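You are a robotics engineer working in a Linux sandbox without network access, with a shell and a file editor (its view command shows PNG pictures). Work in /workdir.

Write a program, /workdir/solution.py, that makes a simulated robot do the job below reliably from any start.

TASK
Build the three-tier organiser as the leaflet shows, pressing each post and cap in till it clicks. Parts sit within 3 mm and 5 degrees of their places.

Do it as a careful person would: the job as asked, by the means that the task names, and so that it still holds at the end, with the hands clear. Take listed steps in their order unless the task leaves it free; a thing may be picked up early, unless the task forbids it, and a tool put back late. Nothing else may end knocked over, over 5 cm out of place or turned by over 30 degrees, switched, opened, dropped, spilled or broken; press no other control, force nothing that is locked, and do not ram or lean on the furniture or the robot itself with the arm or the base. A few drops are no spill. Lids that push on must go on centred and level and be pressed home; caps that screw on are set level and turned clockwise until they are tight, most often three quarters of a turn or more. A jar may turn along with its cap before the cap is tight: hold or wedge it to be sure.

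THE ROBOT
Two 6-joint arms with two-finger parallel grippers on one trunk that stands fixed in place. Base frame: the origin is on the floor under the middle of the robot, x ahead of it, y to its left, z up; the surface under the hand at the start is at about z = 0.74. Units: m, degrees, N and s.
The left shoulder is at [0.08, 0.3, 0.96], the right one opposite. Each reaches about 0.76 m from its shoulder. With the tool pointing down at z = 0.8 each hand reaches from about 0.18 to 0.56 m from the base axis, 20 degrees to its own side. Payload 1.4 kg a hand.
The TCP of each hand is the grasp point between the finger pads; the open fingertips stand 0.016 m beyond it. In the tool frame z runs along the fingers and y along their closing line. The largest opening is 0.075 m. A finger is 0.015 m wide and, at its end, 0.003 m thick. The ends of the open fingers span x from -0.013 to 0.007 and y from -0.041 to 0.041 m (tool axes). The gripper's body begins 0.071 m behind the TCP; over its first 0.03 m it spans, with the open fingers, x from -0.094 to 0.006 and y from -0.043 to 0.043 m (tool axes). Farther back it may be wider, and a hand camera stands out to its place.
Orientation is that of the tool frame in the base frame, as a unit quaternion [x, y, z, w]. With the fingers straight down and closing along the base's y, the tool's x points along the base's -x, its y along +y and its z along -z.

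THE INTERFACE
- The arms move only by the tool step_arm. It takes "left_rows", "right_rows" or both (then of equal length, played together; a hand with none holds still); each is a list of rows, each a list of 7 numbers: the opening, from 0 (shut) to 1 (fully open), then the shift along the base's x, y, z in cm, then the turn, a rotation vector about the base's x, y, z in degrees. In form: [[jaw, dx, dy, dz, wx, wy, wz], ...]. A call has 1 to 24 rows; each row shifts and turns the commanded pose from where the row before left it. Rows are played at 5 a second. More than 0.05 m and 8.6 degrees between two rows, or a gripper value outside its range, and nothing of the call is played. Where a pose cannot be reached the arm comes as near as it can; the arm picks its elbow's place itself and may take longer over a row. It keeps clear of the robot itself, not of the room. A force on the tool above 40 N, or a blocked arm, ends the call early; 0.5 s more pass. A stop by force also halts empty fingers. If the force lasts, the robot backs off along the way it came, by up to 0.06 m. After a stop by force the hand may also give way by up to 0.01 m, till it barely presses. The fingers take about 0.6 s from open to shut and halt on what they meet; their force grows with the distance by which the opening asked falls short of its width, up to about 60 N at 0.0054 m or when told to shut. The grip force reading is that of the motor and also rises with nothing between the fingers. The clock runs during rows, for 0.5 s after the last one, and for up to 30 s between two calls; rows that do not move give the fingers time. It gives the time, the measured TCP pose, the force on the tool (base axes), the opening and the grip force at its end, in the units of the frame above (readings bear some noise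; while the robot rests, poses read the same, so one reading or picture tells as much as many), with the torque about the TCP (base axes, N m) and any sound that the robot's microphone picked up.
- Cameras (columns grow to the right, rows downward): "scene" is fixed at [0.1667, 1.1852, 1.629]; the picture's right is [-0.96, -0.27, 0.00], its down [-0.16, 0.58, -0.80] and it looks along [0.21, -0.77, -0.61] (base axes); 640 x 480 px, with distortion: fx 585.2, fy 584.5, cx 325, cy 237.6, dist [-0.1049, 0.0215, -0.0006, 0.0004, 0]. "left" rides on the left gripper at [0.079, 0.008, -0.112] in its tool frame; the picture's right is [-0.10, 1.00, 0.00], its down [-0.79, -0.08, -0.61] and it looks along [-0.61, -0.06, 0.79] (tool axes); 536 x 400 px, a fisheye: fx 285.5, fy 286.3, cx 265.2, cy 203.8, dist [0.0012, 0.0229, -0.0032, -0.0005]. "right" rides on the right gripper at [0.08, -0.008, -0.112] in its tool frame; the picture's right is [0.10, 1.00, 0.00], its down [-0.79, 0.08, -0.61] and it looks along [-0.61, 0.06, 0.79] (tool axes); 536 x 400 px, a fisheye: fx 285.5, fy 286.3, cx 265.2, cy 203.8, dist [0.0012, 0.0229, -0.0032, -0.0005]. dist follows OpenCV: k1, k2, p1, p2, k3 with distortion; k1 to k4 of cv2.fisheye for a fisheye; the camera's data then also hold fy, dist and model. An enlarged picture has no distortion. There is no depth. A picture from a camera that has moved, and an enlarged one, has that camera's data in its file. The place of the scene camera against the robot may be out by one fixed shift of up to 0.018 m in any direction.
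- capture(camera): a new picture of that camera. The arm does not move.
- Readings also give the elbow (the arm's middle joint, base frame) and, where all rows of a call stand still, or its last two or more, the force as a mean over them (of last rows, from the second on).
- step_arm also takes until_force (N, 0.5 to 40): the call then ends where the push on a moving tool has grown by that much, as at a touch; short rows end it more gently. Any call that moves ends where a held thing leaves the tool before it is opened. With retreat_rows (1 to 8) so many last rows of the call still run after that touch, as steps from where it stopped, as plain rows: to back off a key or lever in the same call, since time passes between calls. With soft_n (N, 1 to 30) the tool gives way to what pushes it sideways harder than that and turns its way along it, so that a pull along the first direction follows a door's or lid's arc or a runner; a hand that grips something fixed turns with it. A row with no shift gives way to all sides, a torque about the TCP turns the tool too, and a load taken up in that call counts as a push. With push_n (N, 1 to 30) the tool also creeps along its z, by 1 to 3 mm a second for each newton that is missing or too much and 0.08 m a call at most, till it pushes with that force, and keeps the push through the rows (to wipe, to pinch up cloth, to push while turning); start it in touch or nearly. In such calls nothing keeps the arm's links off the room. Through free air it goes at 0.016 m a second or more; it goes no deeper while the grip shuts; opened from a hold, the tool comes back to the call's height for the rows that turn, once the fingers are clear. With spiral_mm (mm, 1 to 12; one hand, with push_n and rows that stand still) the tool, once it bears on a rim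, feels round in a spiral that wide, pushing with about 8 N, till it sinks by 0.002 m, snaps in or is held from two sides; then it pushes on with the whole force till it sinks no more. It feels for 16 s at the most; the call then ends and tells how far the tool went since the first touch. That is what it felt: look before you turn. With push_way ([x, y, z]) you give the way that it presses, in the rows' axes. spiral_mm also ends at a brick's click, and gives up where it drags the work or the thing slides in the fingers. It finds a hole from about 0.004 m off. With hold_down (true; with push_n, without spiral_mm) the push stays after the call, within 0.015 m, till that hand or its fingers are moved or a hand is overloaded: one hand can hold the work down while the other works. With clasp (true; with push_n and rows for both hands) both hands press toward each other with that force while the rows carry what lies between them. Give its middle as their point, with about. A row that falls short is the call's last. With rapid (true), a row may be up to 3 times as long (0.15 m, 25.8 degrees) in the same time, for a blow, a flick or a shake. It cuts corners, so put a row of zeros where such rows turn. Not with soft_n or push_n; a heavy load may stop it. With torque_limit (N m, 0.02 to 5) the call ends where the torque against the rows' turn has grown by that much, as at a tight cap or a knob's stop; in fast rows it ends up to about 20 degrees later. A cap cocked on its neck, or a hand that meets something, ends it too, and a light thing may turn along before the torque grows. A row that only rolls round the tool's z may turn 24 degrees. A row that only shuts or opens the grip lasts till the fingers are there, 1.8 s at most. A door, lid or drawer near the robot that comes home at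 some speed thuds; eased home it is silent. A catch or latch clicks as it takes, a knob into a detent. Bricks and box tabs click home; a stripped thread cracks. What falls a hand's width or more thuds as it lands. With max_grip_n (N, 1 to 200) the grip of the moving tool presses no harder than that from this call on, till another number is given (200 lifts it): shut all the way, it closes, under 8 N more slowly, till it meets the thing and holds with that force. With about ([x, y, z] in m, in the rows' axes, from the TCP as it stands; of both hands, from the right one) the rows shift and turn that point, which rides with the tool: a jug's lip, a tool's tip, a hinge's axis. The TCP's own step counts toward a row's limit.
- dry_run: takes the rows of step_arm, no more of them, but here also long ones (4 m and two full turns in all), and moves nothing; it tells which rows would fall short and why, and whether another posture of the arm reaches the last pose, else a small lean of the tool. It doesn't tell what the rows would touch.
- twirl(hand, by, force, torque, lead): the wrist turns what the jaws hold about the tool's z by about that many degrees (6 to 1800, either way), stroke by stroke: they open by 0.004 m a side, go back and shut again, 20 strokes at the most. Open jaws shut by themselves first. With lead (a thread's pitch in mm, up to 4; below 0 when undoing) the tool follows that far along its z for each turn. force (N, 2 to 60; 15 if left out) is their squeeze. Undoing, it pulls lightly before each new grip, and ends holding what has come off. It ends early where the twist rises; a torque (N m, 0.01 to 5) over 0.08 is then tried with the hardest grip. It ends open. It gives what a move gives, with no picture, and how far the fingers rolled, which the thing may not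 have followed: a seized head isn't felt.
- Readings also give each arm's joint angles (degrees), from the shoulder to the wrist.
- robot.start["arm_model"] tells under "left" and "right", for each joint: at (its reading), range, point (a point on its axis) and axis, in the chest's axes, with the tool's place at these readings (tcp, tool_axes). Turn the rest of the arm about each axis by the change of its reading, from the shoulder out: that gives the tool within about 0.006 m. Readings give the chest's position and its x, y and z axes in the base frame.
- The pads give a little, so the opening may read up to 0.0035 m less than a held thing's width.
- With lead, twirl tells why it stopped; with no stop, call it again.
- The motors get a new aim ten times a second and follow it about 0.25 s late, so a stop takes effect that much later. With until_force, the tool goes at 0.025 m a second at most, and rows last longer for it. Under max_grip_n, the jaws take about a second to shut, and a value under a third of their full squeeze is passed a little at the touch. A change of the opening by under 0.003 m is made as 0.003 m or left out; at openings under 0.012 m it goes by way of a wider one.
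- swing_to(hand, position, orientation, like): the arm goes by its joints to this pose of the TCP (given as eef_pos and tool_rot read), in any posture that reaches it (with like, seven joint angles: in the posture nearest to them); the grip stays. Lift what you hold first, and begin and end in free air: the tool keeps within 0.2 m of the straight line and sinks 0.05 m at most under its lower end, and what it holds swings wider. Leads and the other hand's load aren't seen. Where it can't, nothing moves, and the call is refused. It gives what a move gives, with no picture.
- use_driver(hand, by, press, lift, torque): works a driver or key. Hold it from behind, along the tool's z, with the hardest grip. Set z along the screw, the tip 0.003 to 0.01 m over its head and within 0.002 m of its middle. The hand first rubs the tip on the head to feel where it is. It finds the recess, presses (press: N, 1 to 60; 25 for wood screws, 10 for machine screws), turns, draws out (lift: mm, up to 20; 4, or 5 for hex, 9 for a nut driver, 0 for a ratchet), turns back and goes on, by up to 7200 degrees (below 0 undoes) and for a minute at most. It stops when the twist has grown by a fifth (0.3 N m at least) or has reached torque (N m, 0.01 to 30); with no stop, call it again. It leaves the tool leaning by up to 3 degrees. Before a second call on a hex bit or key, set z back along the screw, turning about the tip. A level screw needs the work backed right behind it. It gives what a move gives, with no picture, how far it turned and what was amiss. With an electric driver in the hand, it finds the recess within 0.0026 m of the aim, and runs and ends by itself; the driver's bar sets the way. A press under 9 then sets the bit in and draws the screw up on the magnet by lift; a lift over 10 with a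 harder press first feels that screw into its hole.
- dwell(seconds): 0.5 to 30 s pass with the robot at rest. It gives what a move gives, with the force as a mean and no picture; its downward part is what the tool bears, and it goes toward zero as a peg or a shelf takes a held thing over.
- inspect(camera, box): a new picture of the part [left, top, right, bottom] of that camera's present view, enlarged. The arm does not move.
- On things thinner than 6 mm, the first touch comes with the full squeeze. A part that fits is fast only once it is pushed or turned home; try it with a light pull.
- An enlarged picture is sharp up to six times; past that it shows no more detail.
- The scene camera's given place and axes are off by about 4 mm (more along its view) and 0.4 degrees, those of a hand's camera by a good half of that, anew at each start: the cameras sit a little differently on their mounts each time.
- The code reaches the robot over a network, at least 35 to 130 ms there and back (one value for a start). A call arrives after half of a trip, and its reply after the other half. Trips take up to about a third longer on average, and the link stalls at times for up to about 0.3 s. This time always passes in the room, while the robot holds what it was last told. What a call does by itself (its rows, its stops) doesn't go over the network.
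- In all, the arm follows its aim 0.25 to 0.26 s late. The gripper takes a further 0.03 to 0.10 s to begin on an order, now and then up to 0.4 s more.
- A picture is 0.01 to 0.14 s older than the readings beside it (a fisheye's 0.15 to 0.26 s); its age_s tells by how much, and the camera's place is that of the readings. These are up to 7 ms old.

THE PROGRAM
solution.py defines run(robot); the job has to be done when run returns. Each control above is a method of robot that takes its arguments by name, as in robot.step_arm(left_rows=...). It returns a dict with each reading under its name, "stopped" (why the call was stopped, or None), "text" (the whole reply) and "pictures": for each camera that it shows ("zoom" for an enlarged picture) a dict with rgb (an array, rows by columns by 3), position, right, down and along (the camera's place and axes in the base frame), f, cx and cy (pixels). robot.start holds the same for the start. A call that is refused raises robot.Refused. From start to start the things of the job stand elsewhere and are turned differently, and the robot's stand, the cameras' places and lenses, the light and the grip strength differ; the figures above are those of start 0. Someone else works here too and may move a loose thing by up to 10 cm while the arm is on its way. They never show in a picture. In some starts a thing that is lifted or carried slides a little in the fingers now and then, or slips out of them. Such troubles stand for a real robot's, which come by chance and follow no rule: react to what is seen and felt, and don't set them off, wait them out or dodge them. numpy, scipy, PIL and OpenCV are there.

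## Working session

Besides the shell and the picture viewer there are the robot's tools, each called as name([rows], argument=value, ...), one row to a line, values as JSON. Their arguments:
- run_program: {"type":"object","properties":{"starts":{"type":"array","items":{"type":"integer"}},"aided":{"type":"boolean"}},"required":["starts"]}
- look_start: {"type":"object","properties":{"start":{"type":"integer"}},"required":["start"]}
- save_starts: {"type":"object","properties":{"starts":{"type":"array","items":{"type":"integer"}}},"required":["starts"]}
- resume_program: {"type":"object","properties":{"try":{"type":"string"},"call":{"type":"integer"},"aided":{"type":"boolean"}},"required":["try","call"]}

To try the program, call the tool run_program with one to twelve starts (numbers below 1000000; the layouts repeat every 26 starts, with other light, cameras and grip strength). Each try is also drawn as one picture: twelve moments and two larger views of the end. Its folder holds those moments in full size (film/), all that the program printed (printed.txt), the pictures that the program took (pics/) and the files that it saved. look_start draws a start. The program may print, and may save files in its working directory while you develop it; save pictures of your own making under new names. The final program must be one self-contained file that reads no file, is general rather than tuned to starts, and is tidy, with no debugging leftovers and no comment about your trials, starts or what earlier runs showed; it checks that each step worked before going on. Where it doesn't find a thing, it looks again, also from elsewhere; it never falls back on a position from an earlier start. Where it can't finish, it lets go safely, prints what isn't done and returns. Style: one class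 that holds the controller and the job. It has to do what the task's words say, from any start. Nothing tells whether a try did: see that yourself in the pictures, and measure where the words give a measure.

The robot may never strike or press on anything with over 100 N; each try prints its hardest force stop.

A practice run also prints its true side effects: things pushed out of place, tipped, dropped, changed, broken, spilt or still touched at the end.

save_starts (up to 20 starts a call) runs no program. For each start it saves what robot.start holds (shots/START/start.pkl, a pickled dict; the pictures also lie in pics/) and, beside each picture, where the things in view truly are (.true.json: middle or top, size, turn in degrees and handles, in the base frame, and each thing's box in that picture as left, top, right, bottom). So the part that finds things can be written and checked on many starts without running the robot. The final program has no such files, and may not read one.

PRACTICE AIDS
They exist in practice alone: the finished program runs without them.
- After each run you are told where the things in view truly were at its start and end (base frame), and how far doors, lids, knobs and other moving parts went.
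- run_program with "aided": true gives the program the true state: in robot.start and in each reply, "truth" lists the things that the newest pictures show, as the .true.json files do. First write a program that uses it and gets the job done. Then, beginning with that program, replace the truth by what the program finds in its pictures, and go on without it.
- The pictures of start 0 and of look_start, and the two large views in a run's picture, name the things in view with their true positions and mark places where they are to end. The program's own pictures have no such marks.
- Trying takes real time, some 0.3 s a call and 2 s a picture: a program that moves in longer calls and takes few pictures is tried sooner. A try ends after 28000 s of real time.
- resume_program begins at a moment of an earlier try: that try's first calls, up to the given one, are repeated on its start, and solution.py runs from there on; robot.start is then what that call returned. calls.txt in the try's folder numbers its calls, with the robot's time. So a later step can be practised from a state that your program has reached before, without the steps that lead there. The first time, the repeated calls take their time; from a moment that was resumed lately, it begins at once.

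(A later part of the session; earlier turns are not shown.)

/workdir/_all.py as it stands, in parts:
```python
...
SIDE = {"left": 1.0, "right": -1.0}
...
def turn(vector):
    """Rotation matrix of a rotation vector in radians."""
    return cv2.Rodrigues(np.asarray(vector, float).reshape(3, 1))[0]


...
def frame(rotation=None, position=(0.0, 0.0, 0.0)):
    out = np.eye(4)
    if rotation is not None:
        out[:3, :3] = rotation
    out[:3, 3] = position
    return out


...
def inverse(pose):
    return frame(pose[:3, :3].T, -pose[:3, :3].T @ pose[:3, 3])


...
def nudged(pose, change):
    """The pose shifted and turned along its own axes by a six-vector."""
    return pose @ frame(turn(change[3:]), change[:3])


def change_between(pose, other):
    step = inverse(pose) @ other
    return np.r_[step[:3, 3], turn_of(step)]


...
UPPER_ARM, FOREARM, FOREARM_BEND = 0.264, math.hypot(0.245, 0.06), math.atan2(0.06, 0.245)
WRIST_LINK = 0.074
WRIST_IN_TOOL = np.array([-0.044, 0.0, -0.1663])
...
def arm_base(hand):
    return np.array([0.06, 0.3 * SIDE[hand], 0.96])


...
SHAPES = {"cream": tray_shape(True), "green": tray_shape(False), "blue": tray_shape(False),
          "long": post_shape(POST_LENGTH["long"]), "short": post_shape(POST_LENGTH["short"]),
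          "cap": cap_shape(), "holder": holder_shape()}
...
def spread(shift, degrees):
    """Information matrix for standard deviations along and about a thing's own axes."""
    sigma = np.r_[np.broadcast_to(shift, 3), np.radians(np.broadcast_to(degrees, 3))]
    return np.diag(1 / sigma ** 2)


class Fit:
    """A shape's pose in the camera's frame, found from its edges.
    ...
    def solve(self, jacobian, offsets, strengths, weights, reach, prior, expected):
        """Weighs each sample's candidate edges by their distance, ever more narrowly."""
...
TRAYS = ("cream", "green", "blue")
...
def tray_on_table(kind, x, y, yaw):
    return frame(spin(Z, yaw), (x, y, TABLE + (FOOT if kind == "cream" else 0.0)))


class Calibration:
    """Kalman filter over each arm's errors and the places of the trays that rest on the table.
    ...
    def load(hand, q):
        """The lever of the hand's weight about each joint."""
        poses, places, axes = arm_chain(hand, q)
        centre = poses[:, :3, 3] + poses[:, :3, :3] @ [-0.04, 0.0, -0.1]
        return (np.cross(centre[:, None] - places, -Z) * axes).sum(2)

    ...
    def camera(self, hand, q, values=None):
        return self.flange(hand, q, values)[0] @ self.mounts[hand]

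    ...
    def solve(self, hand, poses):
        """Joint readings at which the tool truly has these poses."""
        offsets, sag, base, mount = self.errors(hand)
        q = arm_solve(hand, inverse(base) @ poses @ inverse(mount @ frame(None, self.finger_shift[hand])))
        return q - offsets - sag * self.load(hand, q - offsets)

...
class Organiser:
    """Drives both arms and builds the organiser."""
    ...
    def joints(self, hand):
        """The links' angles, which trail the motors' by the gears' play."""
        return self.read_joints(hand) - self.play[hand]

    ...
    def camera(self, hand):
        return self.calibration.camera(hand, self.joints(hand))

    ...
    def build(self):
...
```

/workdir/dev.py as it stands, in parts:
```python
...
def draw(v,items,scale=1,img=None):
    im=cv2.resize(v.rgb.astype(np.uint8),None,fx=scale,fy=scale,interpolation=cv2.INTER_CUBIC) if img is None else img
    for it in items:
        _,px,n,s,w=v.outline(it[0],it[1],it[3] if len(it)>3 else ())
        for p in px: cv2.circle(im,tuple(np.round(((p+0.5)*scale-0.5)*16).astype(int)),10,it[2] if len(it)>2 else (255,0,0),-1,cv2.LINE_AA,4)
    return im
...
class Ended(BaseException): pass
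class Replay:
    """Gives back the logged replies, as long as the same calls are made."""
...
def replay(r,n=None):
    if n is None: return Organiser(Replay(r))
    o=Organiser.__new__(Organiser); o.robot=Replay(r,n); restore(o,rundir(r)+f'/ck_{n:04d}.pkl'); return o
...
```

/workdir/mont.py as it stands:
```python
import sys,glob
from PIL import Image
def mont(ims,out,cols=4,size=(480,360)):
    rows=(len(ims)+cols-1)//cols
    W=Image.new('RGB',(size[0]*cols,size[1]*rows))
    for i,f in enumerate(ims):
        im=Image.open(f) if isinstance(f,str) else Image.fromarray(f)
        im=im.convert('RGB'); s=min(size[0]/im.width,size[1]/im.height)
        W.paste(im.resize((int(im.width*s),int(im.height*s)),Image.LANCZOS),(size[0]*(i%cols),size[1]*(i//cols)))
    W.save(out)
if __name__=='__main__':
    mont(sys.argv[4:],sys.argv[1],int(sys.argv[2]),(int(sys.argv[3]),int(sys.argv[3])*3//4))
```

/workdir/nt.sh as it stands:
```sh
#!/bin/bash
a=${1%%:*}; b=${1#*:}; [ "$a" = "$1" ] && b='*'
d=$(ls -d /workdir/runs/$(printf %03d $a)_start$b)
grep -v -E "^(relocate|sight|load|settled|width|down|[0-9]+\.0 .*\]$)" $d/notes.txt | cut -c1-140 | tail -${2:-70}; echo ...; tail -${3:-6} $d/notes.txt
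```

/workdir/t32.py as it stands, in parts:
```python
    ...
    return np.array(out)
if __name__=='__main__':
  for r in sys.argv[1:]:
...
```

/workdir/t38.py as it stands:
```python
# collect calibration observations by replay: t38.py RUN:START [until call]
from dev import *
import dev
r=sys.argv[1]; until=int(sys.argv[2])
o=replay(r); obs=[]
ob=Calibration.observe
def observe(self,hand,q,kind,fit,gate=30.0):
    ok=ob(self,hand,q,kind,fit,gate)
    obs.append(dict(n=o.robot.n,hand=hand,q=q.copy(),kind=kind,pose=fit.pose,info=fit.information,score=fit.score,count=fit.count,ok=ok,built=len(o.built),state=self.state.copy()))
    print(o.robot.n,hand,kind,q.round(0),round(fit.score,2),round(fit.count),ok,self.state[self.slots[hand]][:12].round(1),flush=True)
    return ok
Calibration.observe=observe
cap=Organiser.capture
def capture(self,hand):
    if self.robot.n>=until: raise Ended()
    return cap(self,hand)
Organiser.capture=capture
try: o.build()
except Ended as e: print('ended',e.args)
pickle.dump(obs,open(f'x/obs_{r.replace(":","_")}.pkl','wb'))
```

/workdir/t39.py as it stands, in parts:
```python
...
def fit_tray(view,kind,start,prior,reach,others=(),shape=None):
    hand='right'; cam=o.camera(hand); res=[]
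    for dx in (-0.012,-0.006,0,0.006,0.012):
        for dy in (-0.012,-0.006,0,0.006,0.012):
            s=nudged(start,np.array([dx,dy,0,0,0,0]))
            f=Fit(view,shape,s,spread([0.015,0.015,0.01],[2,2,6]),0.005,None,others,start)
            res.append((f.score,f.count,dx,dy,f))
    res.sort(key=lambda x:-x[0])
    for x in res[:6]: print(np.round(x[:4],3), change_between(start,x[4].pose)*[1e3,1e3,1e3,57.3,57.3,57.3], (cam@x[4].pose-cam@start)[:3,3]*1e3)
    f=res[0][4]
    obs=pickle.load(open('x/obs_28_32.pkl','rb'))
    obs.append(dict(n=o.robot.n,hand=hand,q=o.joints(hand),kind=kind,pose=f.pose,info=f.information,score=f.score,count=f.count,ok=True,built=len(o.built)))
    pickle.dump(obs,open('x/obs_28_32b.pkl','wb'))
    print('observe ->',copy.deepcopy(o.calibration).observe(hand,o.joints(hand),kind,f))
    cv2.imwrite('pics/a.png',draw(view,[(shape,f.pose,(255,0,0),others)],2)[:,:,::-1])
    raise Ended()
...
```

```bash
cd /workdir && (for s in 34 35 36 31 43 47 51 29 30 33 37; do echo $s; done | OMP_NUM_THREADS=1 OPENBLAS_NUM_THREADS=1 xargs -P 2 -I{} sh -c 'python3 t38.py 28:{} 99999 > x/obs_{}.txt 2>&1' > /dev/null 2>&1 &) ; cat > t41.py <<'EOF'
# batch calibration with model variants
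from dev import *
from scipy.optimize import least_squares
def chain(hand,q,tw):
    """flange pose with small six-vector errors before each joint (tw: 6x6)"""
    q=np.radians(q); s=SIDE[hand]; T=frame(None,arm_base(hand))
    for i,(axis,angle,link) in enumerate(((-s*Z,q[0],(0.02,0,0)),(Y,q[1],(0,0,UPPER_ARM)),(Y,q[2]-math.pi/2,(0.245,0,0.06)),(Y,q[3]-math.pi/2,(0,0,-WRIST_LINK)),(s*X,q[4]-math.pi/2,(0,0,0)),(s*Z,q[5],WRIST_IN_TOOL*[1,-1,1]))):
        if tw is not None: T=nudged(T,tw[i])
        T=T@frame(turn(axis*angle))@frame(None,link)
    return T@np.diag([-1,1,-1,1.0])
BLOCKS={'off':[0.7,1,1,2,2,3],'sag':[1e-3,1,1,2,3,2],'base':[0.005]*3+[0.006]*3,'mount':[0.003]*3+[0.005]*3}
def model(hand,o,p,mount):
    q=o['q']; d=p['off']+p['sag']*o['load']
    if 'back' in p: d=d+p['back']*np.tanh(o['load']/0.005)
    if 'sin1' in p: d=d+p['sin1']*np.sin(np.radians(q))+p['cos1']*np.cos(np.radians(q))
    if 'sin2' in p: d=d+p['sin2']*np.sin(np.radians(2*q))+p['cos2']*np.cos(np.radians(2*q))
    if 'gain' in p: d=d+p['gain']*np.radians(q-[0,30,80,40,90,0])
    base=frame(None,arm_base(hand))
    return nudged(base,p['base'])@inverse(base)@chain(hand,q+d,p['tw'].reshape(6,6) if 'tw' in p else None)@nudged(np.eye(4),p['mount'])@mount
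def batch(obs,mounts,blocks,show=False):
    blocks={k:np.array(v,float) for k,v in blocks.items()}
    sig=np.concatenate(list(blocks.values())); n=len(sig)
    def split(x):
        out={};i=0
        for k,v in blocks.items(): out[k]=x[i:i+len(v)]*v; i+=len(v)
        return out
    # tray states: new one whenever the filter's state jumped
    trays=[];last={}
    for o in obs:
        o['load']=Calibration.load(o['hand'],o['q'])[0]
        if 'state' in o: s=o['state'][48+3*TRAYS.index(o['kind']):][:3]
        else: s=trays[last[o['kind']][0]][1]
        k=last.get(o['kind'])
        if k is None or np.linalg.norm(s[:2]-k[1][:2])>0.02 or abs(s[2]-k[1][2])>4 or (o['built']!=k[2] and o['kind']=='cream'):
            link=k[0] if k is not None and np.linalg.norm(s[:2]-k[1][:2])<0.02 and abs(s[2]-k[1][2])<4 else None
            trays.append((o['kind'],s.copy(),link)); idx=len(trays)-1
        else: idx=k[0]
        last[o['kind']]=(idx,s.copy(),o['built']); o['t']=idx
        noise=np.linalg.inv(o['info']+spread(0.02,10))+np.linalg.inv(spread(0.0007,0.2)); o['W']=np.linalg.cholesky(np.linalg.inv(noise)).T; o['ld']=np.linalg.slogdet(noise)[1]
    ts=np.array([0.01,0.01,3.0])
    def each(x,only=None):
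        p={'left':split(x[:n]),'right':split(x[n:2*n])}; t=x[2*n:].reshape(-1,3)*ts+[a[1] for a in trays]
        return [change_between(o['pose'],inverse(model(o['hand'],o,p[o['hand']],mounts[o['hand']]))@tray_on_table(o['kind'],*t[o['t']])) for o in obs],t
    def res(x):
        m,t=each(x)
        r=[o['W']@e for o,e in zip(obs,m)]
        r+=[(t[i]-t[a[2]])/[0.001,0.001,0.4] for i,a in enumerate(trays) if a[2] is not None]
        return np.concatenate(r+[x[:2*n],x[2*n:]*0.2])
    x=np.zeros(2*n+3*len(trays))
    for it in range(3):
        r=res(x); J=np.column_stack([(res(x+1e-4*e)-r)*1e4 for e in np.eye(len(x))]) if it<2 else J
        x=x-np.linalg.solve(J.T@J,J.T@r)
    r=res(x); ev=r@r+np.linalg.slogdet(J.T@J)[1]
    if show:
        for o,e in zip(obs,each(x)[0]): print(o['n'],o['hand'][0],o['kind'][0],o['q'].round(0),(e*[1e3,1e3,1e3,57.3,57.3,57.3]).round(1),round(float(((o['W']@e)**2).sum()),1))
        for h,xx in (('left',x[:n]),('right',x[n:2*n])):
            for k,v in split(xx).items(): print(h,k,(v*(1000 if k in('base','mount','tw') else 1)).round(2))
    return r@r,ev,{h:split(xx) for h,xx in (('left',x[:n]),('right',x[n:2*n]))}
VARIANTS={'now':{},'bigsag':{'sag':[1e-3,3,3,10,15,15]},'back':{'back':[1e-3,.3,.3,1,1,1]},'sin1':{'sin1':[1]*6,'cos1':[1]*6},'sin2':{'sin2':[.5]*6,'cos2':[.5]*6},'gain':{'gain':[1]*6},
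 'tw':{'tw':([0.002]*3+[0.008]*3)*6},'bigoff':{'off':[1.5,2,2,4,4,4]},'bigmount':{'mount':[0.005]*3+[0.02]*3}}
def mounts_of(r):
    return Organiser(Replay(r)).calibration.mounts
if __name__=='__main__':
    obs=[o for o in pickle.load(open(sys.argv[2],'rb')) if o['ok']]; m=mounts_of(sys.argv[1])
    for k in sys.argv[3:] or VARIANTS:
        b=dict(BLOCKS); [b.update(VARIANTS[x]) for x in k.split('+')]
        print(k,np.round(batch(obs,m,b,len(sys.argv)>3)[:2],1),flush=True)
EOF
python3 t41.py 28:32 x/obs_28_32b.pkl; python3 t41.py 28:32 x/obs_28_32b.pkl now
```

```text
now [377.  751.6]
bigsag [347.3 739.5]
back [357.5 756.8]
sin1 [294.6 734.6]
sin2 [296.1 737.2]
gain [315.1 736. ]
tw [239.9 672.6]
bigoff [361.9 750.3]
bigmount [372.1 763.8]
5 r b [ -0.   0. 100.  56.  91.   0.] [-0.3  1.  -0.2  0.  -0.   0.2] 2.6
9 r c [25. 30. 55. 65. 89. 60.] [-2.5 -1.2 -4.2  0.2  1.  -0.2] 25.1
9 r b [25. 30. 55. 65. 89. 60.] [-0.   1.5 -0.3  0.5  0.6 -0.1] 10.2
14 r c [45. 10. 90. 60. 90. 10.] [ 0.  -1.3 -1.6  0.1  0.4 -0.1] 7.3
49 l c [  0.   1. 100.  55.  89.  -0.] [-0.2  0.6  0.7 -0.1  0.1  0.2] 2.7
49 l g [  0.   1. 100.  55.  89.  -0.] [-0.4 -2.1 -0.8  0.   0.  -0.1] 7.1
53 l c [ 10.  34.  51.  65.  90. -75.] [ 0.2  0.9 -0.6  0.2  0.3  0.2] 3.7
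53 l g [ 10.  34.  51.  65.  90. -75.] [ 0.4  0.1 -0.8 -0.2  0.   0.1] 1.3
57 l c [25. 30. 56. 65. 90. 60.] [ 1.4  0.5 -0.2  0.2  0.1  0.1] 5.0
57 l g [25. 30. 56. 65. 90. 60.] [ 0.5 -0.  -1.2  0.1  0.2 -0.1] 3.3
59 l c [45. 10. 89. 60. 90. 10.] [-1.7  0.2 -0.9  0.   0.2  0. ] 2.3
59 l g [45. 10. 89. 60. 90. 10.] [-0.1 -0.7 -0.1  0.1  0.2 -0.2] 1.8
70 l g [-30.   5. 100.  65.  90. -20.] [ 0.7 -0.1 -0.5  0.2 -0.   0.1] 2.3
136 r b [ 14.  42.  64.  47. 118. -56.] [ 0.2 -2.4 -1.   0.3  0.  -0. ] 11.6
163 r c [25. 52. 73. 16. 79. -9.] [-1.1 -0.8 -0.9  0.3 -0.2 -0.2] 8.8
165 r c [25. 54. 75. 13. 79. -9.] [-1.3 -0.4 -0.5  0.2 -0.2 -0.2] 6.2
187 r c [ 58.  49.  74.  63. 135.  91.] [-1.4  1.1  0.6 -0.7  0.   0.1] 16.6
235 l c [ 62.  45.  84.  70. 134. -65.] [ 0.3 -0.7 -0.4 -0.3 -0.1 -0. ] 1.9
239 l c [ 63.  48.  82.  69. 134. -65.] [ 0.5 -0.5 -0.5 -0.2  0.1 -0.1] 2.0
269 l c [ 51.  58.  60.  70. 136. -81.] [-0.2  0.   0.4 -0.   0.2 -0.1] 0.8
275 l c [ 51.  59.  61.  68. 137. -80.] [ 0.1 -0.2 -0.7 -0.1  0.3  0.1] 0.7
306 l c [38. 63. 51. 66. 41. 94.] [-0.1  0.2  0.1 -0.2  0.4 -0. ] 0.4
309 l c [38. 63. 52. 65. 41. 94.] [ 0.2 -0.1  0.  -0.4  0.3 -0.1] 0.8
341 r c [ 20.  23. 126. -13.  89.   1.] [ 0.7 -0.9  0.3 -0.9 -0.1 -0.2] 20.3
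344 r c [ 20.  25. 126. -14.  90.   1.] [-0.1  1.2  1.3  0.1  0.1  0.2] 6.7
362 l g [-7. 49. 72. 37. 86. -8.] [-0.2  0.4  0.8 -0.1 -0.3  0.1] 3.9
364 l g [-7. 52. 71. 36. 86. -8.] [-0.5  1.6  0.6  0.1 -0.3  0.1] 7.5
377 l c [ 45.  42.  60.  63. 106.  43.] [-0.2  0.   0.4 -0.1 -0.1 -0. ] 0.7
412 r c [ 52.  22. 103.  70. 136. -80.] [-0.2 -0.2  0.7 -0.   0.  -0. ] 1.0
415 r c [ 52.  23. 104.  68. 135. -80.] [-0.2 -0.8 -0.2 -0.4 -0.1 -0. ] 1.6
445 r c [ 40.  35.  82.  66. 136. -96.] [ 0.8  1.3  0.5  0.2 -0.  -0. ] 2.3
449 r c [ 40.  35.  84.  62. 136. -97.] [-0.6 -0.2  1.1 -0.3  0.2  0.1] 2.6
500 l c [41. 26. 77. 61. 74. 13.] [ 0.5 -1.   0.6 -0.2 -0.4  0.1] 6.8
521 r c [ 66.  34.  83.  64. 136. -99.] [ 0.2  1.6  0.7 -0.1 -0.2  0.2] 6.7
524 r c [ 66.  35.  84.  61. 136. -99.] [-0.6  1.3  0.6 -0.1 -0.1  0. ] 5.0
554 r c [ 21.  51.  55.  68.  41. 107.] [ 1.8 -4.9  1.3 -1.3 -1.9 -0.8] 80.0
left off [-0.5  -0.42  1.3  -2.46 -0.05 -0.84]
left sag [ 0.    2.24 -0.2   3.03 -0.55 -0.01]
left base [  6.37  -2.57  -2.17   5.01 -21.39   2.08]
left mount [-2.07  1.12  2.4  -2.63 -2.43 -0.  ]
right off [ 0.74 -0.82 -0.46 -6.61  1.89  0.06]
right sag [ 0.    2.28  2.49 -1.12 -3.45 -0.14]
right base [ -6.14   2.3   -5.32   8.68 -11.31   3.12]
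right mount [-3.94  3.6  -2.39  4.51 -2.76 -0.42]
now [377.  751.6]
```

```bash
cd /workdir && python3 t41.py 28:32 x/obs_28_32b.pkl tw | grep -v " l " ; ls x/obs*; ./nt.sh 28:34 | cut -c1-150 | head -100
```

```text
5 r b [ -0.   0. 100.  56.  91.   0.] [-0.6  1.3  0.7  0.1 -0.3  0.1] 3.8
9 r c [25. 30. 55. 65. 89. 60.] [-1.7 -0.3 -2.3  0.1  0.9 -0. ] 12.5
9 r b [25. 30. 55. 65. 89. 60.] [ 0.8  1.2  0.9  0.6  0.5 -0. ] 7.3
14 r c [45. 10. 90. 60. 90. 10.] [-1.1 -1.7 -2.   0.1  0.2 -0.2] 5.8
136 r b [ 14.  42.  64.  47. 118. -56.] [ 0.6 -1.5 -0.9  0.2 -0.2 -0. ] 5.9
163 r c [25. 52. 73. 16. 79. -9.] [ 0.2 -0.1 -0.6  0.4 -0.3 -0.1] 6.3
165 r c [25. 54. 75. 13. 79. -9.] [-0.1  0.3 -0.4  0.3 -0.3 -0.1] 3.9
187 r c [ 58.  49.  74.  63. 135.  91.] [-0.3  0.1  0.6 -0.6 -0.   0.1] 7.5
341 r c [ 20.  23. 126. -13.  89.   1.] [ 0.6 -1.   0.2 -0.9 -0.1 -0.2] 22.4
344 r c [ 20.  25. 126. -14.  90.   1.] [-0.2  1.2  0.9  0.   0.   0.2] 5.3
412 r c [ 52.  22. 103.  70. 136. -80.] [-0.1 -0.4 -0.2  0.1  0.  -0.1] 0.9
415 r c [ 52.  23. 104.  68. 135. -80.] [-0.1 -1.1 -1.2 -0.2 -0.  -0. ] 4.0
445 r c [ 40.  35.  82.  66. 136. -96.] [ 0.6  1.7  0.7  0.3 -0.1 -0. ] 3.1
449 r c [ 40.  35.  84.  62. 136. -97.] [-0.9  0.1  1.2 -0.2  0.1  0.1] 3.3
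521 r c [ 66.  34.  83.  64. 136. -99.] [ 0.7  0.5  0.4 -0.  -0.2  0.2] 2.1
524 r c [ 66.  35.  84.  61. 136. -99.] [-0.1  0.1  0.3 -0.  -0.1  0. ] 0.4
554 r c [ 21.  51.  55.  68.  41. 107.] [ 1.2 -2.2  1.3 -0.8 -1.7 -0.6] 44.8
left off [-0.16  0.45  0.14 -1.8   0.13 -0.79]
left sag [ 0.    1.28 -0.15  0.73  1.89  0.04]
left base [ 3.75 -1.86 -0.58  1.46 -7.33  0.66]
left mount [-2.36  1.03  1.44 -4.09 -0.75 -0.  ]
left tw [  0.6   -0.3   -0.1    2.6  -13.03   1.18  -1.15   0.75  -0.1   -0.32   1.63   0.94   0.26   0.75  -3.25  -3.32   0.52   3.45  -1.8    0.76  -1.     0.06  -1.65   0.35
   0.19   0.76   0.47   0.12  -1.42   2.49   0.2   -0.62  -0.64   0.12  -0.16  -0.32]
right off [ 0.45 -0.81  0.02 -6.29  1.68 -0.42]
right sag [ 0.    2.01  2.67  3.36 -4.33  0.02]
right base [-3.28  1.16 -4.4   3.22 -3.65  1.91]
right mount [-3.64  2.68 -2.94  5.2  -2.97 -0.39]
right tw [-0.53  0.18 -0.7   5.73 -6.48  3.4   3.64  1.02 -0.7  -4.75 -2.97  3.06 -0.72  1.01  3.15  4.2   0.07  3.42 -1.68  1.03 -1.9  -4.45 -5.77  0.63 -0.92  1.04 -1.66 -1.55
 -6.87 -9.55 -0.95  1.23  1.3  -1.54 -5.14  0.17]
tw [239.9 672.6]
x/obs_28_32.pkl
x/obs_28_32b.pkl
x/obs_34.txt
x/obs_35.txt
MISSED
entry [-0.26  0.15 13.24]
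height [9.96] [ 1.08 -4.24]
MISSED
entry [ 1.99  0.15 15.36]
height [10.54] [ 3.02 -5.81]
MISSED
entry [-2.38  0.46 15.59]
height [8.55] [ 1.21 -4.31]
MISSED
entry [-0.54  2.44 15.56]
height [9.45] [ 1.71 -5.22]
MISSED
entry [-0.24 -1.4  14.05]
height [10.61] [ 2.69 -5.23]
MISSED
TROUBLE the long post does not go into its seat
[ck 486 t=676] long
move BUILD long right cost 1.9 beta 48 pick [ 59.  60.  70.  31. 125.  53.] place [-3. 46. 95. 70. 47. 53.]
entry [ 0.81  0.2  14.52]
height [-1.16] [-0.27 -0.33]
17.0 p [ 364.8 -163.1  842.4] F [ 0.   0.1 18.4] heard: snap
[ck 535 t=756] green
move BUILD green left cost 0.6 beta -12 pick [-12.  42.  97.  27.  88.  -4.] place [39. 46. 60. 60. 88. -4.]
entry [ 0.18 -0.05 13.4 ]
height [-2.55 -2.64 -2.8  -2.72] [0.36 1.23]
[ck 569 t=802] short
move BUILD short left cost 1.7 beta 42 pick [ 68.  68.  58.   9.  65. -22.] place [ 59.  32.  88.  59. 131. -83.]
entry [ 0.18 -0.88 14.55]
height [-0.64] [-0.52 -0.53]
13.0 p [394.1  41.1 927.6] F [ 1.4 -1.1 13.5] heard: snap
[ck 605 t=853] short
move BUILD short right cost 2.9 beta 48 pick [  5.  47. 101.  -1. 105.  19.] place [ 13.  22. 111.  66.  42.  70.]
entry [ 0.22  0.05 15.62]
height [-0.54] [ 0.24 -0.03]
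13.0 p [284.1 -84.5 928.4] F [-0.3 -0.9 15.5] heard: snap
[ck 641 t=904] short
move BUILD short left cost 3.4 beta 48 pick [ 13.  38. 117. -13.  68. -25.] place [ 57.  50.  62.  58. 137. -97.]
entry [ 0.15 -0.26 16.64]
height [-2.04] [ 0.2  -0.29]
13.0 p [472.7 -32.8 924.3] F [-0.2  1.1 13.2] heard: snap
[ck 675 t=954] short
move BUILD short right cost 4.9 beta -68 pick [-42.  37. 121.  43.  75.  38.] place [ -1.   1. 140.   6.  26. -50.]
entry [ 0.45 -0.26 15.38]
height [0.32] [ 1.01 -0.64]
13.0 p [ 356.9 -162.5  912.6] F [-1.   0.1 13.4] heard: snap
[ck 709 t=1004] blue
move BUILD blue right cost 0.7 beta -24 pick [-21.  49.  85.  37.  68. -59.] place [43. 17. 89. 55. 88. -3.]
entry [ 0.09 -0.73 14.54]
height [-0.8   0.11  0.47 -0.44] [-1.38  0.34]
[ck 739 t=1042] cap
move BUILD cap right cost 1.1 beta -24 pick [-51.  28. 124.   8.  90.   1.] place [ 24.   2. 102.  57.  91.   5.]
entry [ 0.5  -0.9  14.63]
height [0.12] [0.89 0.44]
13.0 p [ 354.  -154.1  991.2] F [ 0.7 -1.  16.1] heard: snap
[ck 772 t=1089] cap
move BUILD cap right cost 1.1 beta -24 pick [ 53.  35. 111.  14.  88.  -2.] place [ 43.  -3. 106.  57.  92.   6.]
entry [-0.85  0.18 11.92]
height [1.07] [-0.42 -0.2 ]
17.0 p [276.1 -81.7 989.8] F [-1.5 -0.8 18.5] heard: snap
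[ck 805 t=1139] cap
move BUILD cap left cost 1.1 beta -24 pick [  8.  13. 144.  -3.  96.  17.] place [38. 18. 81. 54. 90.  4.]
entry [-0.19  0.26 15.37]
height [-0.09] [0.19 0.76]
13.0 p [392.7  56.7 985.1] F [-1.8  1.  12. ] heard: snap
[ck 838 t=1187] cap
move BUILD cap right cost 1.2 beta -34 pick [-38.  30. 126.  -6.  88.  -3.] place [32. 30. 69. 51. 92.  3.]
entry [-0.59  0.49 15.02]
height [-0.49] [1.24 0.6 ]
13.0 p [471.6 -30.2 987.7] F [-0.3 -0.1 13.8] heard: snap
...
load cap 0.64 39 [ 0.15  0.02 -0.24] [-0.05 -0.09  0.03]
sight cream 0.71 221 [-1.24  0.98 -0.33]
entry [-0.59  0.49 15.02]
height [-0.49] [1.24 0.6 ]
9.0 p [472.5 -29.6 989.3] F [-0.2 -0.5 10.6]
13.0 p [471.6 -30.2 987.7] F [-0.3 -0.1 13.8] heard: snap
```

```bash
cd /workdir && grep -n "" runs/028_start34/notes.txt | sed -n '/ck 0*[23][0-9][0-9]/,$p' | grep -v "^.*relocate\|settled\|width" | cut -c1-150 | head -150
```

```text
88:[ck 200 t=326] long
89:move BUILD long left cost 0.9 beta 48 pick [ -0.  43. 108.  65.  58.  33.] place [41. 54. 77. 62. 43. 70.]
94:load long 0.67 77 [ 0.19  0.18 -0.02] [ 0.27 -0.29  0.36]
95:load long 0.59 70 [ 0.08  0.01 -0.15] [-0.07  0.02 -0.08]
96:sight cream 0.76 139 [-0.96 -1.34 -0.66]
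97:load long 0.6 73 [-0.02 -0.02  0.12] [-0.05  0.05 -0.06]
98:sight cream 0.77 138 [ 0.44 -0.12 -0.78]
99:entry [-0.86  0.27 14.62]
100:height [-1.48] [-0.72 -0.02]
101:9.0 p [284.8 -69.6 838.9] F [ 0.2  0.1 10.6]
102:13.0 p [285.  -69.3 837.7] F [ 2.9 -0.3 15.3]
103:17.0 p [285.1 -69.  835.7] F [ 1.2 -2.1 16.7] heard: snap
104:[ck 233 t=371] long
105:move BUILD long right cost 1.0 beta -52 pick [ 59.  33. 130. -31.  92.   3.] place [ 32.  37. 115. -20.  93.   3.]
110:load long 0.57 50 [-0.17  0.11 -1.1 ] [ 0.12 -0.89 -0.18]
111:load long 0.58 54 [ 0.67 -0.01 -1.37] [-0.04 -1.13  0.05]
112:sight cream 0.72 264 [-2.74  0.57 -0.24]
113:load long 0.58 53 [ 0.08 -0.02 -0.19] [ 0.02 -0.36 -0.02]
114:sight cream 0.72 271 [ 0.   -0.03  0.11]
115:entry [-0.11 -0.43 15.14]
116:height [1.] [-0.39 -0.05]
117:9.0 p [474.3 -27.  801. ] F [-2.9 -2.2 11.7]
118:13.0 p [473.3 -27.7 799.1] F [-3.5 -2.2 15.2] heard: snap
119:[ck 266 t=423] long
120:move BUILD long left cost 1.1 beta 48 pick [ 11.  45. 102.  66.  56.  37.] place [41. 61. 63. 48. 41. 97.]
125:load long 0.53 64 [ 1.17  0.26 -1.13] [-0.3  -0.51 -0.26]
126:load long 0.6 74 [ 0.06 -0.05 -0.11] [ 0.26 -0.12  0.28]
127:sight cream 0.53 169 [ 3.1  -7.57 -0.05]
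128:load long 0.62 76 [-0.06 -0.02  0.14] [-0.    0.   -0.01]
129:sight cream 0.6 195 [ 0.58 -2.15 -2.39]
130:entry [-0.71  0.15 17.2 ]
131:height [11.23] [ 0.53 -4.92]
132:MISSED
133:load long 0.63 77 [ 0.03 -0.02  0.01] [ 0.02 -0.04  0.01]
134:sight cream 0.58 189 [-1.   -0.91  0.8 ]
135:load long 0.62 75 [ 0.    0.05 -0.09] [-0.03 -0.02 -0.02]
136:sight cream 0.58 188 [ 0.73  0.1  -0.65]
137:entry [ 0.22 -0.56 15.4 ]
138:height [10.96] [ 0.25 -3.08]
139:MISSED
140:load long 0.61 74 [ 0.02 -0.04  0.06] [ 0.02 -0.04  0.01]
141:sight cream 0.57 183 [-1.32  0.27  0.67]
142:load long 0.63 77 [-0.01  0.03 -0.06] [ 0.   -0.03  0.02]
143:sight cream 0.6 192 [ 1.3  -0.08 -0.37]
144:entry [ 2.31 -0.24 15.  ]
145:height [11.65] [ 3.38 -3.31]
146:MISSED
147:load long 0.61 75 [ 0.01 -0.04  0.09] [ 0.01  0.02 -0.  ]
148:sight cream 0.57 185 [ 1.83 -1.33  0.91]
149:load long 0.65 79 [ 0.02  0.04 -0.11] [-0.01 -0.01  0.  ]
150:sight cream 0.58 192 [ 0.03  0.4  -0.94]
151:entry [-2.63 -1.14 14.1 ]
152:height [10.7] [-4.19 -2.65]
153:MISSED
154:load long 0.61 75 [-0.01 -0.04  0.12] [ 0.01 -0.01  0.  ]
155:sight cream 0.56 182 [-0.15  0.96  0.88]
156:load long 0.62 76 [-0.    0.05 -0.08] [-0.03 -0.04 -0.02]
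157:sight cream 0.58 188 [-0.39  0.04 -1.27]
158:entry [ 0.5   1.54 14.32]
159:height [10.91] [-0.48 -4.29]
160:MISSED
161:load long 0.62 76 [ 0.02 -0.05  0.06] [0.02 0.01 0.01]
162:sight cream 0.58 184 [-0.77 -0.8   0.36]
163:load long 0.63 77 [-0.    0.04 -0.07] [-0.01 -0.    0.  ]
164:sight cream 0.6 193 [ 1.43 -1.08  0.23]
165:entry [ 0.71 -2.42 13.83]
166:height [9.89] [-1.8  -3.64]
167:MISSED
168:TROUBLE the long post does not go into its seat
169:[ck 369 t=542] long
170:load long 0.69 84 [-0.09 -0.05  0.17] [0.03 0.02 0.02]
172:move BUILD long left cost 1.3 beta 48 pick [ 28.  42. 108. -15.  89.   2.] place [ 42.  58.  67.  40.  41. 107.]
177:load long 0.74 83 [1.56 0.16 0.71] [ 0.18 -0.06  0.3 ]
178:load long 0.63 71 [ 0.13  0.03 -0.22] [-0.06 -0.04 -0.05]
179:sight cream 0.59 189 [-2.09  2.04  0.23]
180:load long 0.67 75 [ 0.01  0.02 -0.1 ] [-0.03 -0.05 -0.02]
181:sight cream 0.58 191 [0.3  0.77 0.66]
182:entry [ 0.7   0.58 14.07]
183:height [9.35] [ 0.68 -5.33]
184:MISSED
185:load long 0.66 74 [ 0.15 -0.04  0.04] [-0.08 -0.73 -0.12]
186:sight cream 0.6 194 [-0.04 -1.16  0.28]
187:load long 0.66 75 [ 0.07  0.03 -0.17] [-0.02 -0.    0.  ]
188:sight cream 0.6 197 [ 0.27 -0.4  -0.76]
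189:entry [-0.26  0.15 13.24]
190:height [9.96] [ 1.08 -4.24]
191:MISSED
192:load long 0.65 74 [-0.   -0.03  0.08] [ 0.   -0.17 -0.02]
193:sight cream 0.6 197 [-1.24  0.33  0.21]
194:load long 0.65 74 [ 0.03  0.03 -0.08] [-0.03 -0.02 -0.  ]
195:sight cream 0.61 195 [ 0.94 -1.03 -0.31]
196:entry [ 1.99  0.15 15.36]
197:height [10.54] [ 3.02 -5.81]
198:MISSED
199:load long 0.62 71 [ 0.2  -0.03 -0.04] [-0.03 -0.98 -0.06]
200:sight cream 0.57 186 [-0.72  1.67  0.56]
201:load long 0.68 77 [ 0.06  0.03 -0.12] [-0.01  0.02  0.01]
202:sight cream 0.56 184 [ 1.01 -0.6   0.73]
203:entry [-2.38  0.46 15.59]
204:height [8.55] [ 1.21 -4.31]
205:MISSED
206:load long 0.63 72 [ 0.01 -0.02  0.09] [ 0.01 -0.26  0.  ]
207:sight cream 0.59 183 [-1.83 -0.18 -0.58]
208:load long 0.66 75 [ 0.01  0.02 -0.06] [-0.02 -0.02 -0.01]
209:sight cream 0.58 181 [ 0.95 -0.21 -0.51]
210:entry [-0.54  2.44 15.56]
211:height [9.45] [ 1.71 -5.22]
212:MISSED
213:load long 0.65 74 [ 0.02 -0.02  0.06] [ 0.02 -0.2   0.  ]
214:sight cream 0.56 188 [-0.1   0.54  0.28]
215:load long 0.66 75 [-0.    0.01 -0.02] [-0.01 -0.   -0.  ]
216:sight cream 0.59 193 [-0.04  0.42 -1.  ]
217:entry [-0.24 -1.4  14.05]
218:height [10.61] [ 2.69 -5.23]
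219:MISSED
220:TROUBLE the long post does not go into its seat
221:[ck 486 t=676] long
222:load long 0.72 81 [-0.   -0.04  0.13] [ 0.03 -0.22  0.01]
224:move BUILD long right cost 1.9 beta 48 pick [ 59.  60.  70.  31. 125.  53.] place [-3. 46. 95. 70. 47. 53.]
229:load long 0.68 79 [-0.99  0.1  -0.45] [0.12 0.03 0.2 ]
230:load long 0.54 63 [-0.06 -0.01  0.11] [ 0.04 -0.    0.03]
231:sight cream 0.68 739 [-6.58 10.05  1.81]
232:load long 0.53 61 [ 0.05  0.02 -0.12] [-0.01 -0.06 -0.  ]
233:sight cream 0.71 770 [0.61 0.1  0.3 ]
234:entry [ 0.81  0.2  14.52]
235:height [-1.16] [-0.27 -0.33]
236:9.0 p [ 364.7 -162.7  844.1] F [ 1.1 -0.1  9.1]
237:13.0 p [ 364.6 -162.9  843.7] F [ 0.8 -0.4 14.7]
238:17.0 p [ 364.8 -163.1  842.4] F [ 0.   0.1 18.4] heard: snap
239:[ck 535 t=756] green
240:move BUILD green left cost 0.6 beta -12 pick [-12.  42.  97.  27.  88.  -4.] place [39. 46. 60. 60. 88. -4.]
241:sight green 0.75 529 [ 5.28  4.09 -0.61]
242:sight green 0.76 498 [ 0.26  0.52 -0.1 ]
245:load green 0.7 415 [-0.2  -0.01  0.52] [-0.26 -1.02  0.02]
246:load green 0.62 363 [-0.12  0.05  0.26] [ 0.16 -0.08  0.08]
247:sight cream 0.71 641 [ 4.8  -0.54  1.79]
248:load green 0.64 364 [ 0.03  0.08 -0.31] [-0.11  0.05 -0.04]
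249:entry [ 0.18 -0.05 13.4 ]
250:load green 0.65 367 [ 0.09  0.08 -0.02] [ 0.42  0.   -0.04]
251:height [-2.55 -2.64 -2.8  -2.72] [0.36 1.23]
252:[ck 569 t=802] short
253:move BUILD short left cost 1.7 beta 42 pick [ 68.  68.  58.   9.  65. -22.] place [ 59.  32.  88.  59. 131. -83.]
258:load short 0.63 54 [0.58 0.18 0.77] [0.15 0.55 0.22]
259:load short 0.66 58 [ 0.15  0.03 -0.22] [-0.11 -0.11 -0.08]
260:sight cream 0.76 230 [-4.53 -2.17 -1.53]
261:load short 0.64 59 [ 0.01 -0.12 -0.19] [ 0.44 -0.49  0.33]
262:sight cream 0.74 231 [ 1.96  1.87 -0.36]
263:load short 0.67 59 [-0.04  0.13  0.34] [-0.57  0.55 -0.45]
264:sight cream 0.74 234 [-0.24 -0.11  0.15]
265:entry [ 0.18 -0.88 14.55]
```

```bash
cd /workdir && cat > t42.py <<'EOF'
# t42.py RUN:START CK hand N : start pose (left) and fit (right) of the N-th tray fit, with the other things
from dev import *
import dev
ims=[]
r,n,hand,N=sys.argv[1],int(sys.argv[2]),sys.argv[3],int(sys.argv[4])
o=replay(r,n); dev.note=lambda *a: print(o.robot.n,*a)
ft=dev.fit_tray; k=[0]
def fit_tray(view,kind,start,prior,reach,others=(),shape=None):
    f=ft(view,kind,start,prior,reach,others,shape); k[0]+=1
    if k[0]<N: return f
    into=inverse(o.camera(hand))
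    im=draw(view,[(shape or SHAPES[kind],start,(255,0,0),others)]+[(t.shape,into@t.pose,(0,255,255),()) for t in o.things if t is not o.base]+[(s,p,(255,255,0),()) for s,p in others[:2]],2)
    im2=draw(view,[(shape or SHAPES[kind],f.pose,(255,0,0),others)],2)
    print(o.joints(hand),f.score,f.count,change_between(start,f.pose)*[1e3,1e3,1e3,57.3,57.3,57.3])
    cv2.imwrite('pics/a.png',np.hstack([im,im2])[:,:,::-1])
    raise Ended()
dev.fit_tray=fit_tray
try: o.build()
except Ended: pass
EOF
python3 t42.py 28:34 266 left 1
```

```text
266 move BUILD long left cost 1.1 beta 48 pick [ 11.  45. 102.  66.  56.  37.] place [41. 61. 63. 48. 41. 97.]
271 relocate long upright 0.66 0 0.66 90 [-0.38  3.22 -1.31]
273 relocate long upright 0.7 0 0.7 103 [-0.06 -0.08 -0.93]
277 settled [-0.57  0.12  0.82]
278 width 0.0178 57.6
280 load long 0.53 64 [ 1.17  0.26 -1.13] [-0.3  -0.51 -0.26]
283 load long 0.6 74 [ 0.06 -0.05 -0.11] [ 0.26 -0.12  0.28]
[41.13 56.9  60.63 52.22 40.28 97.16] 0.5336473709543671 168.84602816996173 [ 3.13  7.55 -0.12 -1.03 -0.07 -0.78]
```

View /workdir/pics/a.png

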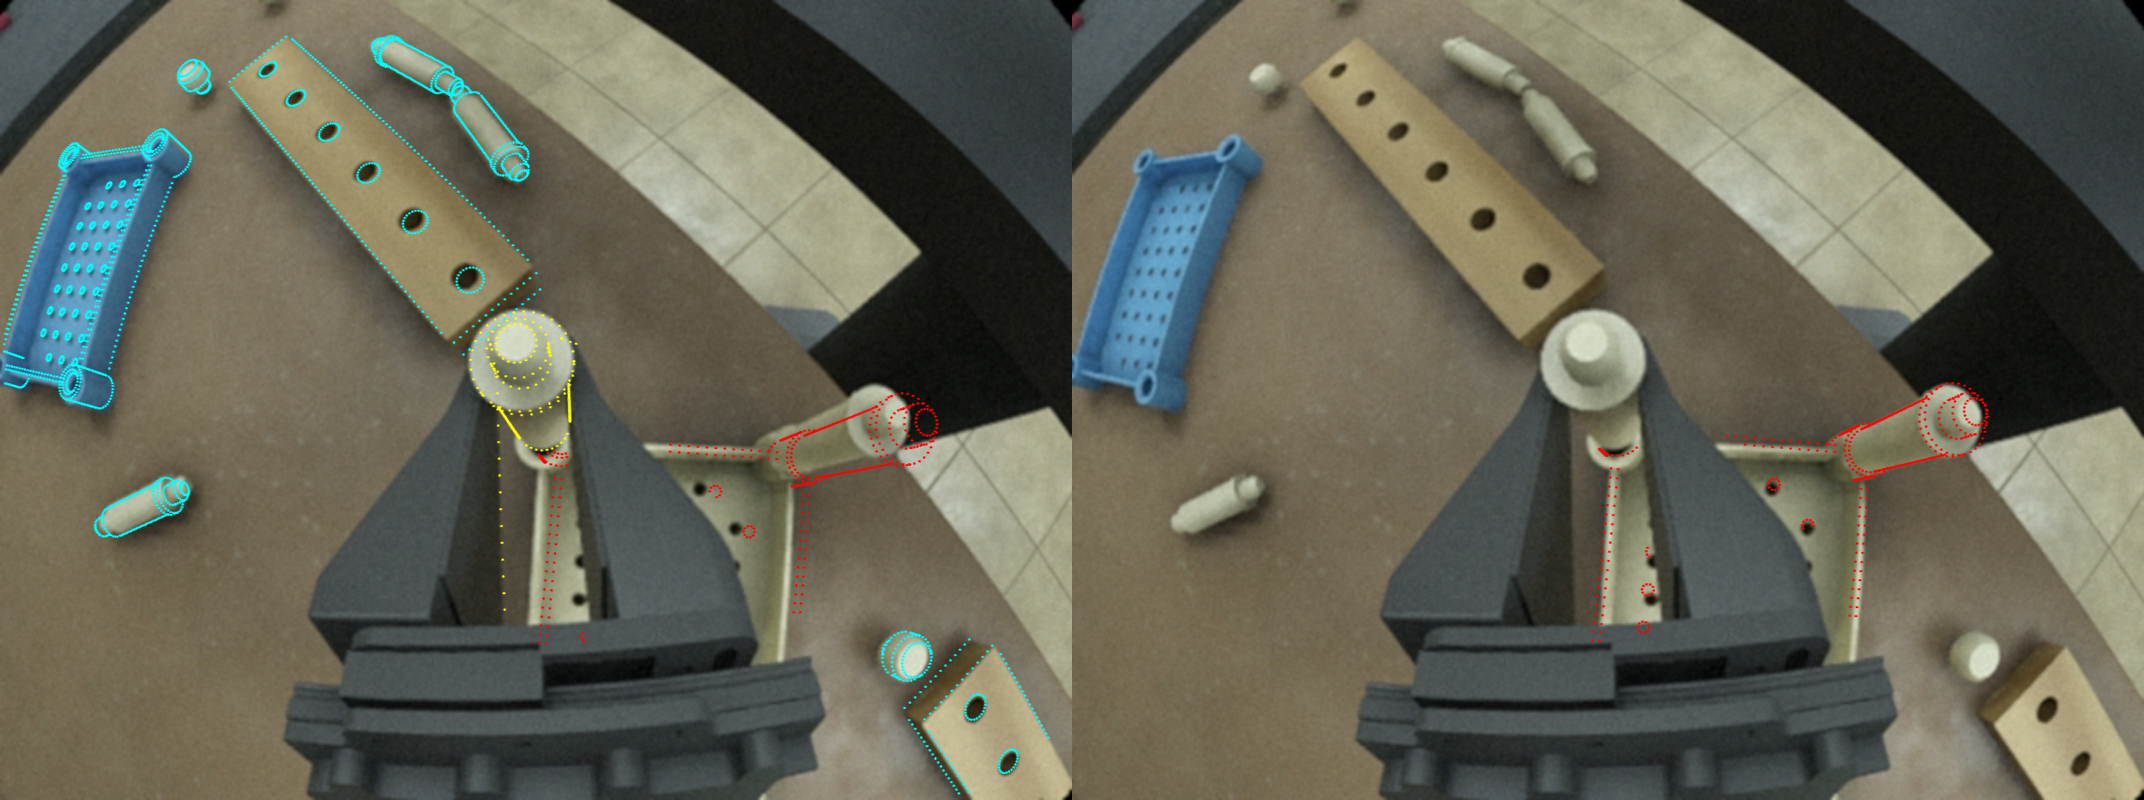

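```bash
cd /workdir && cat > t43.py <<'EOF'
# t43.py RUN:START CK hand N : multi-start on the N-th tray fit
from dev import *
import dev
r,n,hand,N=sys.argv[1],int(sys.argv[2]),sys.argv[3],int(sys.argv[4])
o=replay(r,n); dev.note=lambda *a: None
ft=dev.fit_tray; k=[0]
def fit_tray(view,kind,start,prior,reach,others=(),shape=None):
    k[0]+=1
    if k[0]<N: return ft(view,kind,start,prior,reach,others,shape)
    pickle.dump((view,kind,start,prior,reach,others,shape),open(f'x/case_{r.replace(":","_")}_{n}.pkl','wb'))
    res=[]; t=time.time()
    for dx in np.arange(-0.016,0.0161,0.004):
        for dy in np.arange(-0.016,0.0161,0.004):
            s=nudged(start,np.array([dx,dy,0,0,0,0]))
            f=Fit(view,shape,s,prior,0.004,None,others,start)
            res.append((f.score,f.count,dx*1e3,dy*1e3,f))
    print(time.time()-t)
    res.sort(key=lambda x:-x[0])
    for x in res[:12]: print(np.round(x[:4],3), change_between(start,x[4].pose)*[1e3,1e3,1e3,57.3,57.3,57.3])
    cv2.imwrite(f'pics/{sys.argv[5]}.png',draw(view,[(shape,res[0][4].pose,(255,0,0),others)],2)[:,:,::-1])
    raise Ended()
dev.fit_tray=fit_tray
try: o.build()
except Ended: pass
EOF
python3 t43.py 28:34 266 left 1 a; python3 t43.py 28:32 536 right 1 b; python3 -c "
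import cv2,numpy as np
cv2.imwrite('/workdir/pics/a.png',np.hstack([cv2.imread('/workdir/pics/a.png'),cv2.imread('/workdir/pics/b.png')]))"
```

```text
2.5933916568756104
[  0.69 232.79   0.     8.  ] [ 0.13  4.95 -0.92 -1.04  0.11  1.78]
[  0.6  197.03   4.     8.  ] [ 3.17  7.86 -2.7  -1.28 -0.01 -0.98]
[  0.6  194.35   4.    12.  ] [0.41 9.81 1.35 0.07 0.5  0.37]
[  0.6  195.41   0.    12.  ] [0.34 9.43 1.05 0.08 0.49 0.53]
[  0.51 157.19   0.     4.  ] [ 3.3   6.69 -0.9  -0.58 -0.19 -0.51]
[  0.49 148.52   4.     4.  ] [ 3.23  7.49  2.53 -0.06  0.18 -0.73]
[  0.44 126.48   8.     4.  ] [ 6.51  6.35 -1.32  0.12  1.4  -2.52]
[  0.44 137.55   4.     0.  ] [ 3.02  2.16  1.25 -0.29 -0.24  0.8 ]
[  0.43 132.29   0.     0.  ] [ 3.42  1.93 -1.    0.29 -0.86  0.71]
[  0.42 118.42   8.     0.  ] [ 4.95  0.75  1.28 -0.6   1.52 -0.18]
[  0.41 130.11   0.    16.  ] [ 1.76 17.1  -2.71  0.48  0.51 -2.3 ]
[  0.4  123.52   4.    -4.  ] [ 5.05 -5.07  0.33  0.48 -0.81  0.91]
2.8833937644958496
[  0.56 272.41   0.    16.  ] [ 3.5  11.83  4.   -0.43 -0.35  0.5 ]
[  0.53 257.89   4.    12.  ] [ 3.5  11.65  3.82 -0.52 -0.29  0.58]
[  0.42 212.84   4.    16.  ] [ 3.51 11.46  1.51 -1.84 -0.34 -0.5 ]
[  0.39 188.87   0.    12.  ] [ 0.55 14.54 -1.43  0.41  0.56  0.46]
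[  0.35 153.42 -16.    12.  ] [-14.47  12.8    1.44   0.43  -0.2    1.1 ]
[  0.34 166.16   4.     8.  ] [ 4.49 14.41 -3.78  0.58 -0.07  0.88]
[  0.33 164.94  -4.    16.  ] [-1.83 15.04 -3.14 -1.28 -0.9   0.26]
[  0.31 140.19 -16.    16.  ] [-15.68  12.97  -1.36  -0.57   0.26   0.73]
[  0.28 134.26  -8.    12.  ] [-6.87 12.25 -0.06  0.02  0.03  0.17]
[  0.27 121.77 -16.     8.  ] [-16.5   10.85  -5.17   0.26   0.43   0.4 ]
[  0.27 114.42 -16.     4.  ] [-14.81   1.67   0.75  -0.54  -0.19   0.43]
[  0.27 123.81  -4.     0.  ] [-2.39 -1.19 -0.53 -0.15 -0.2   0.37]
```

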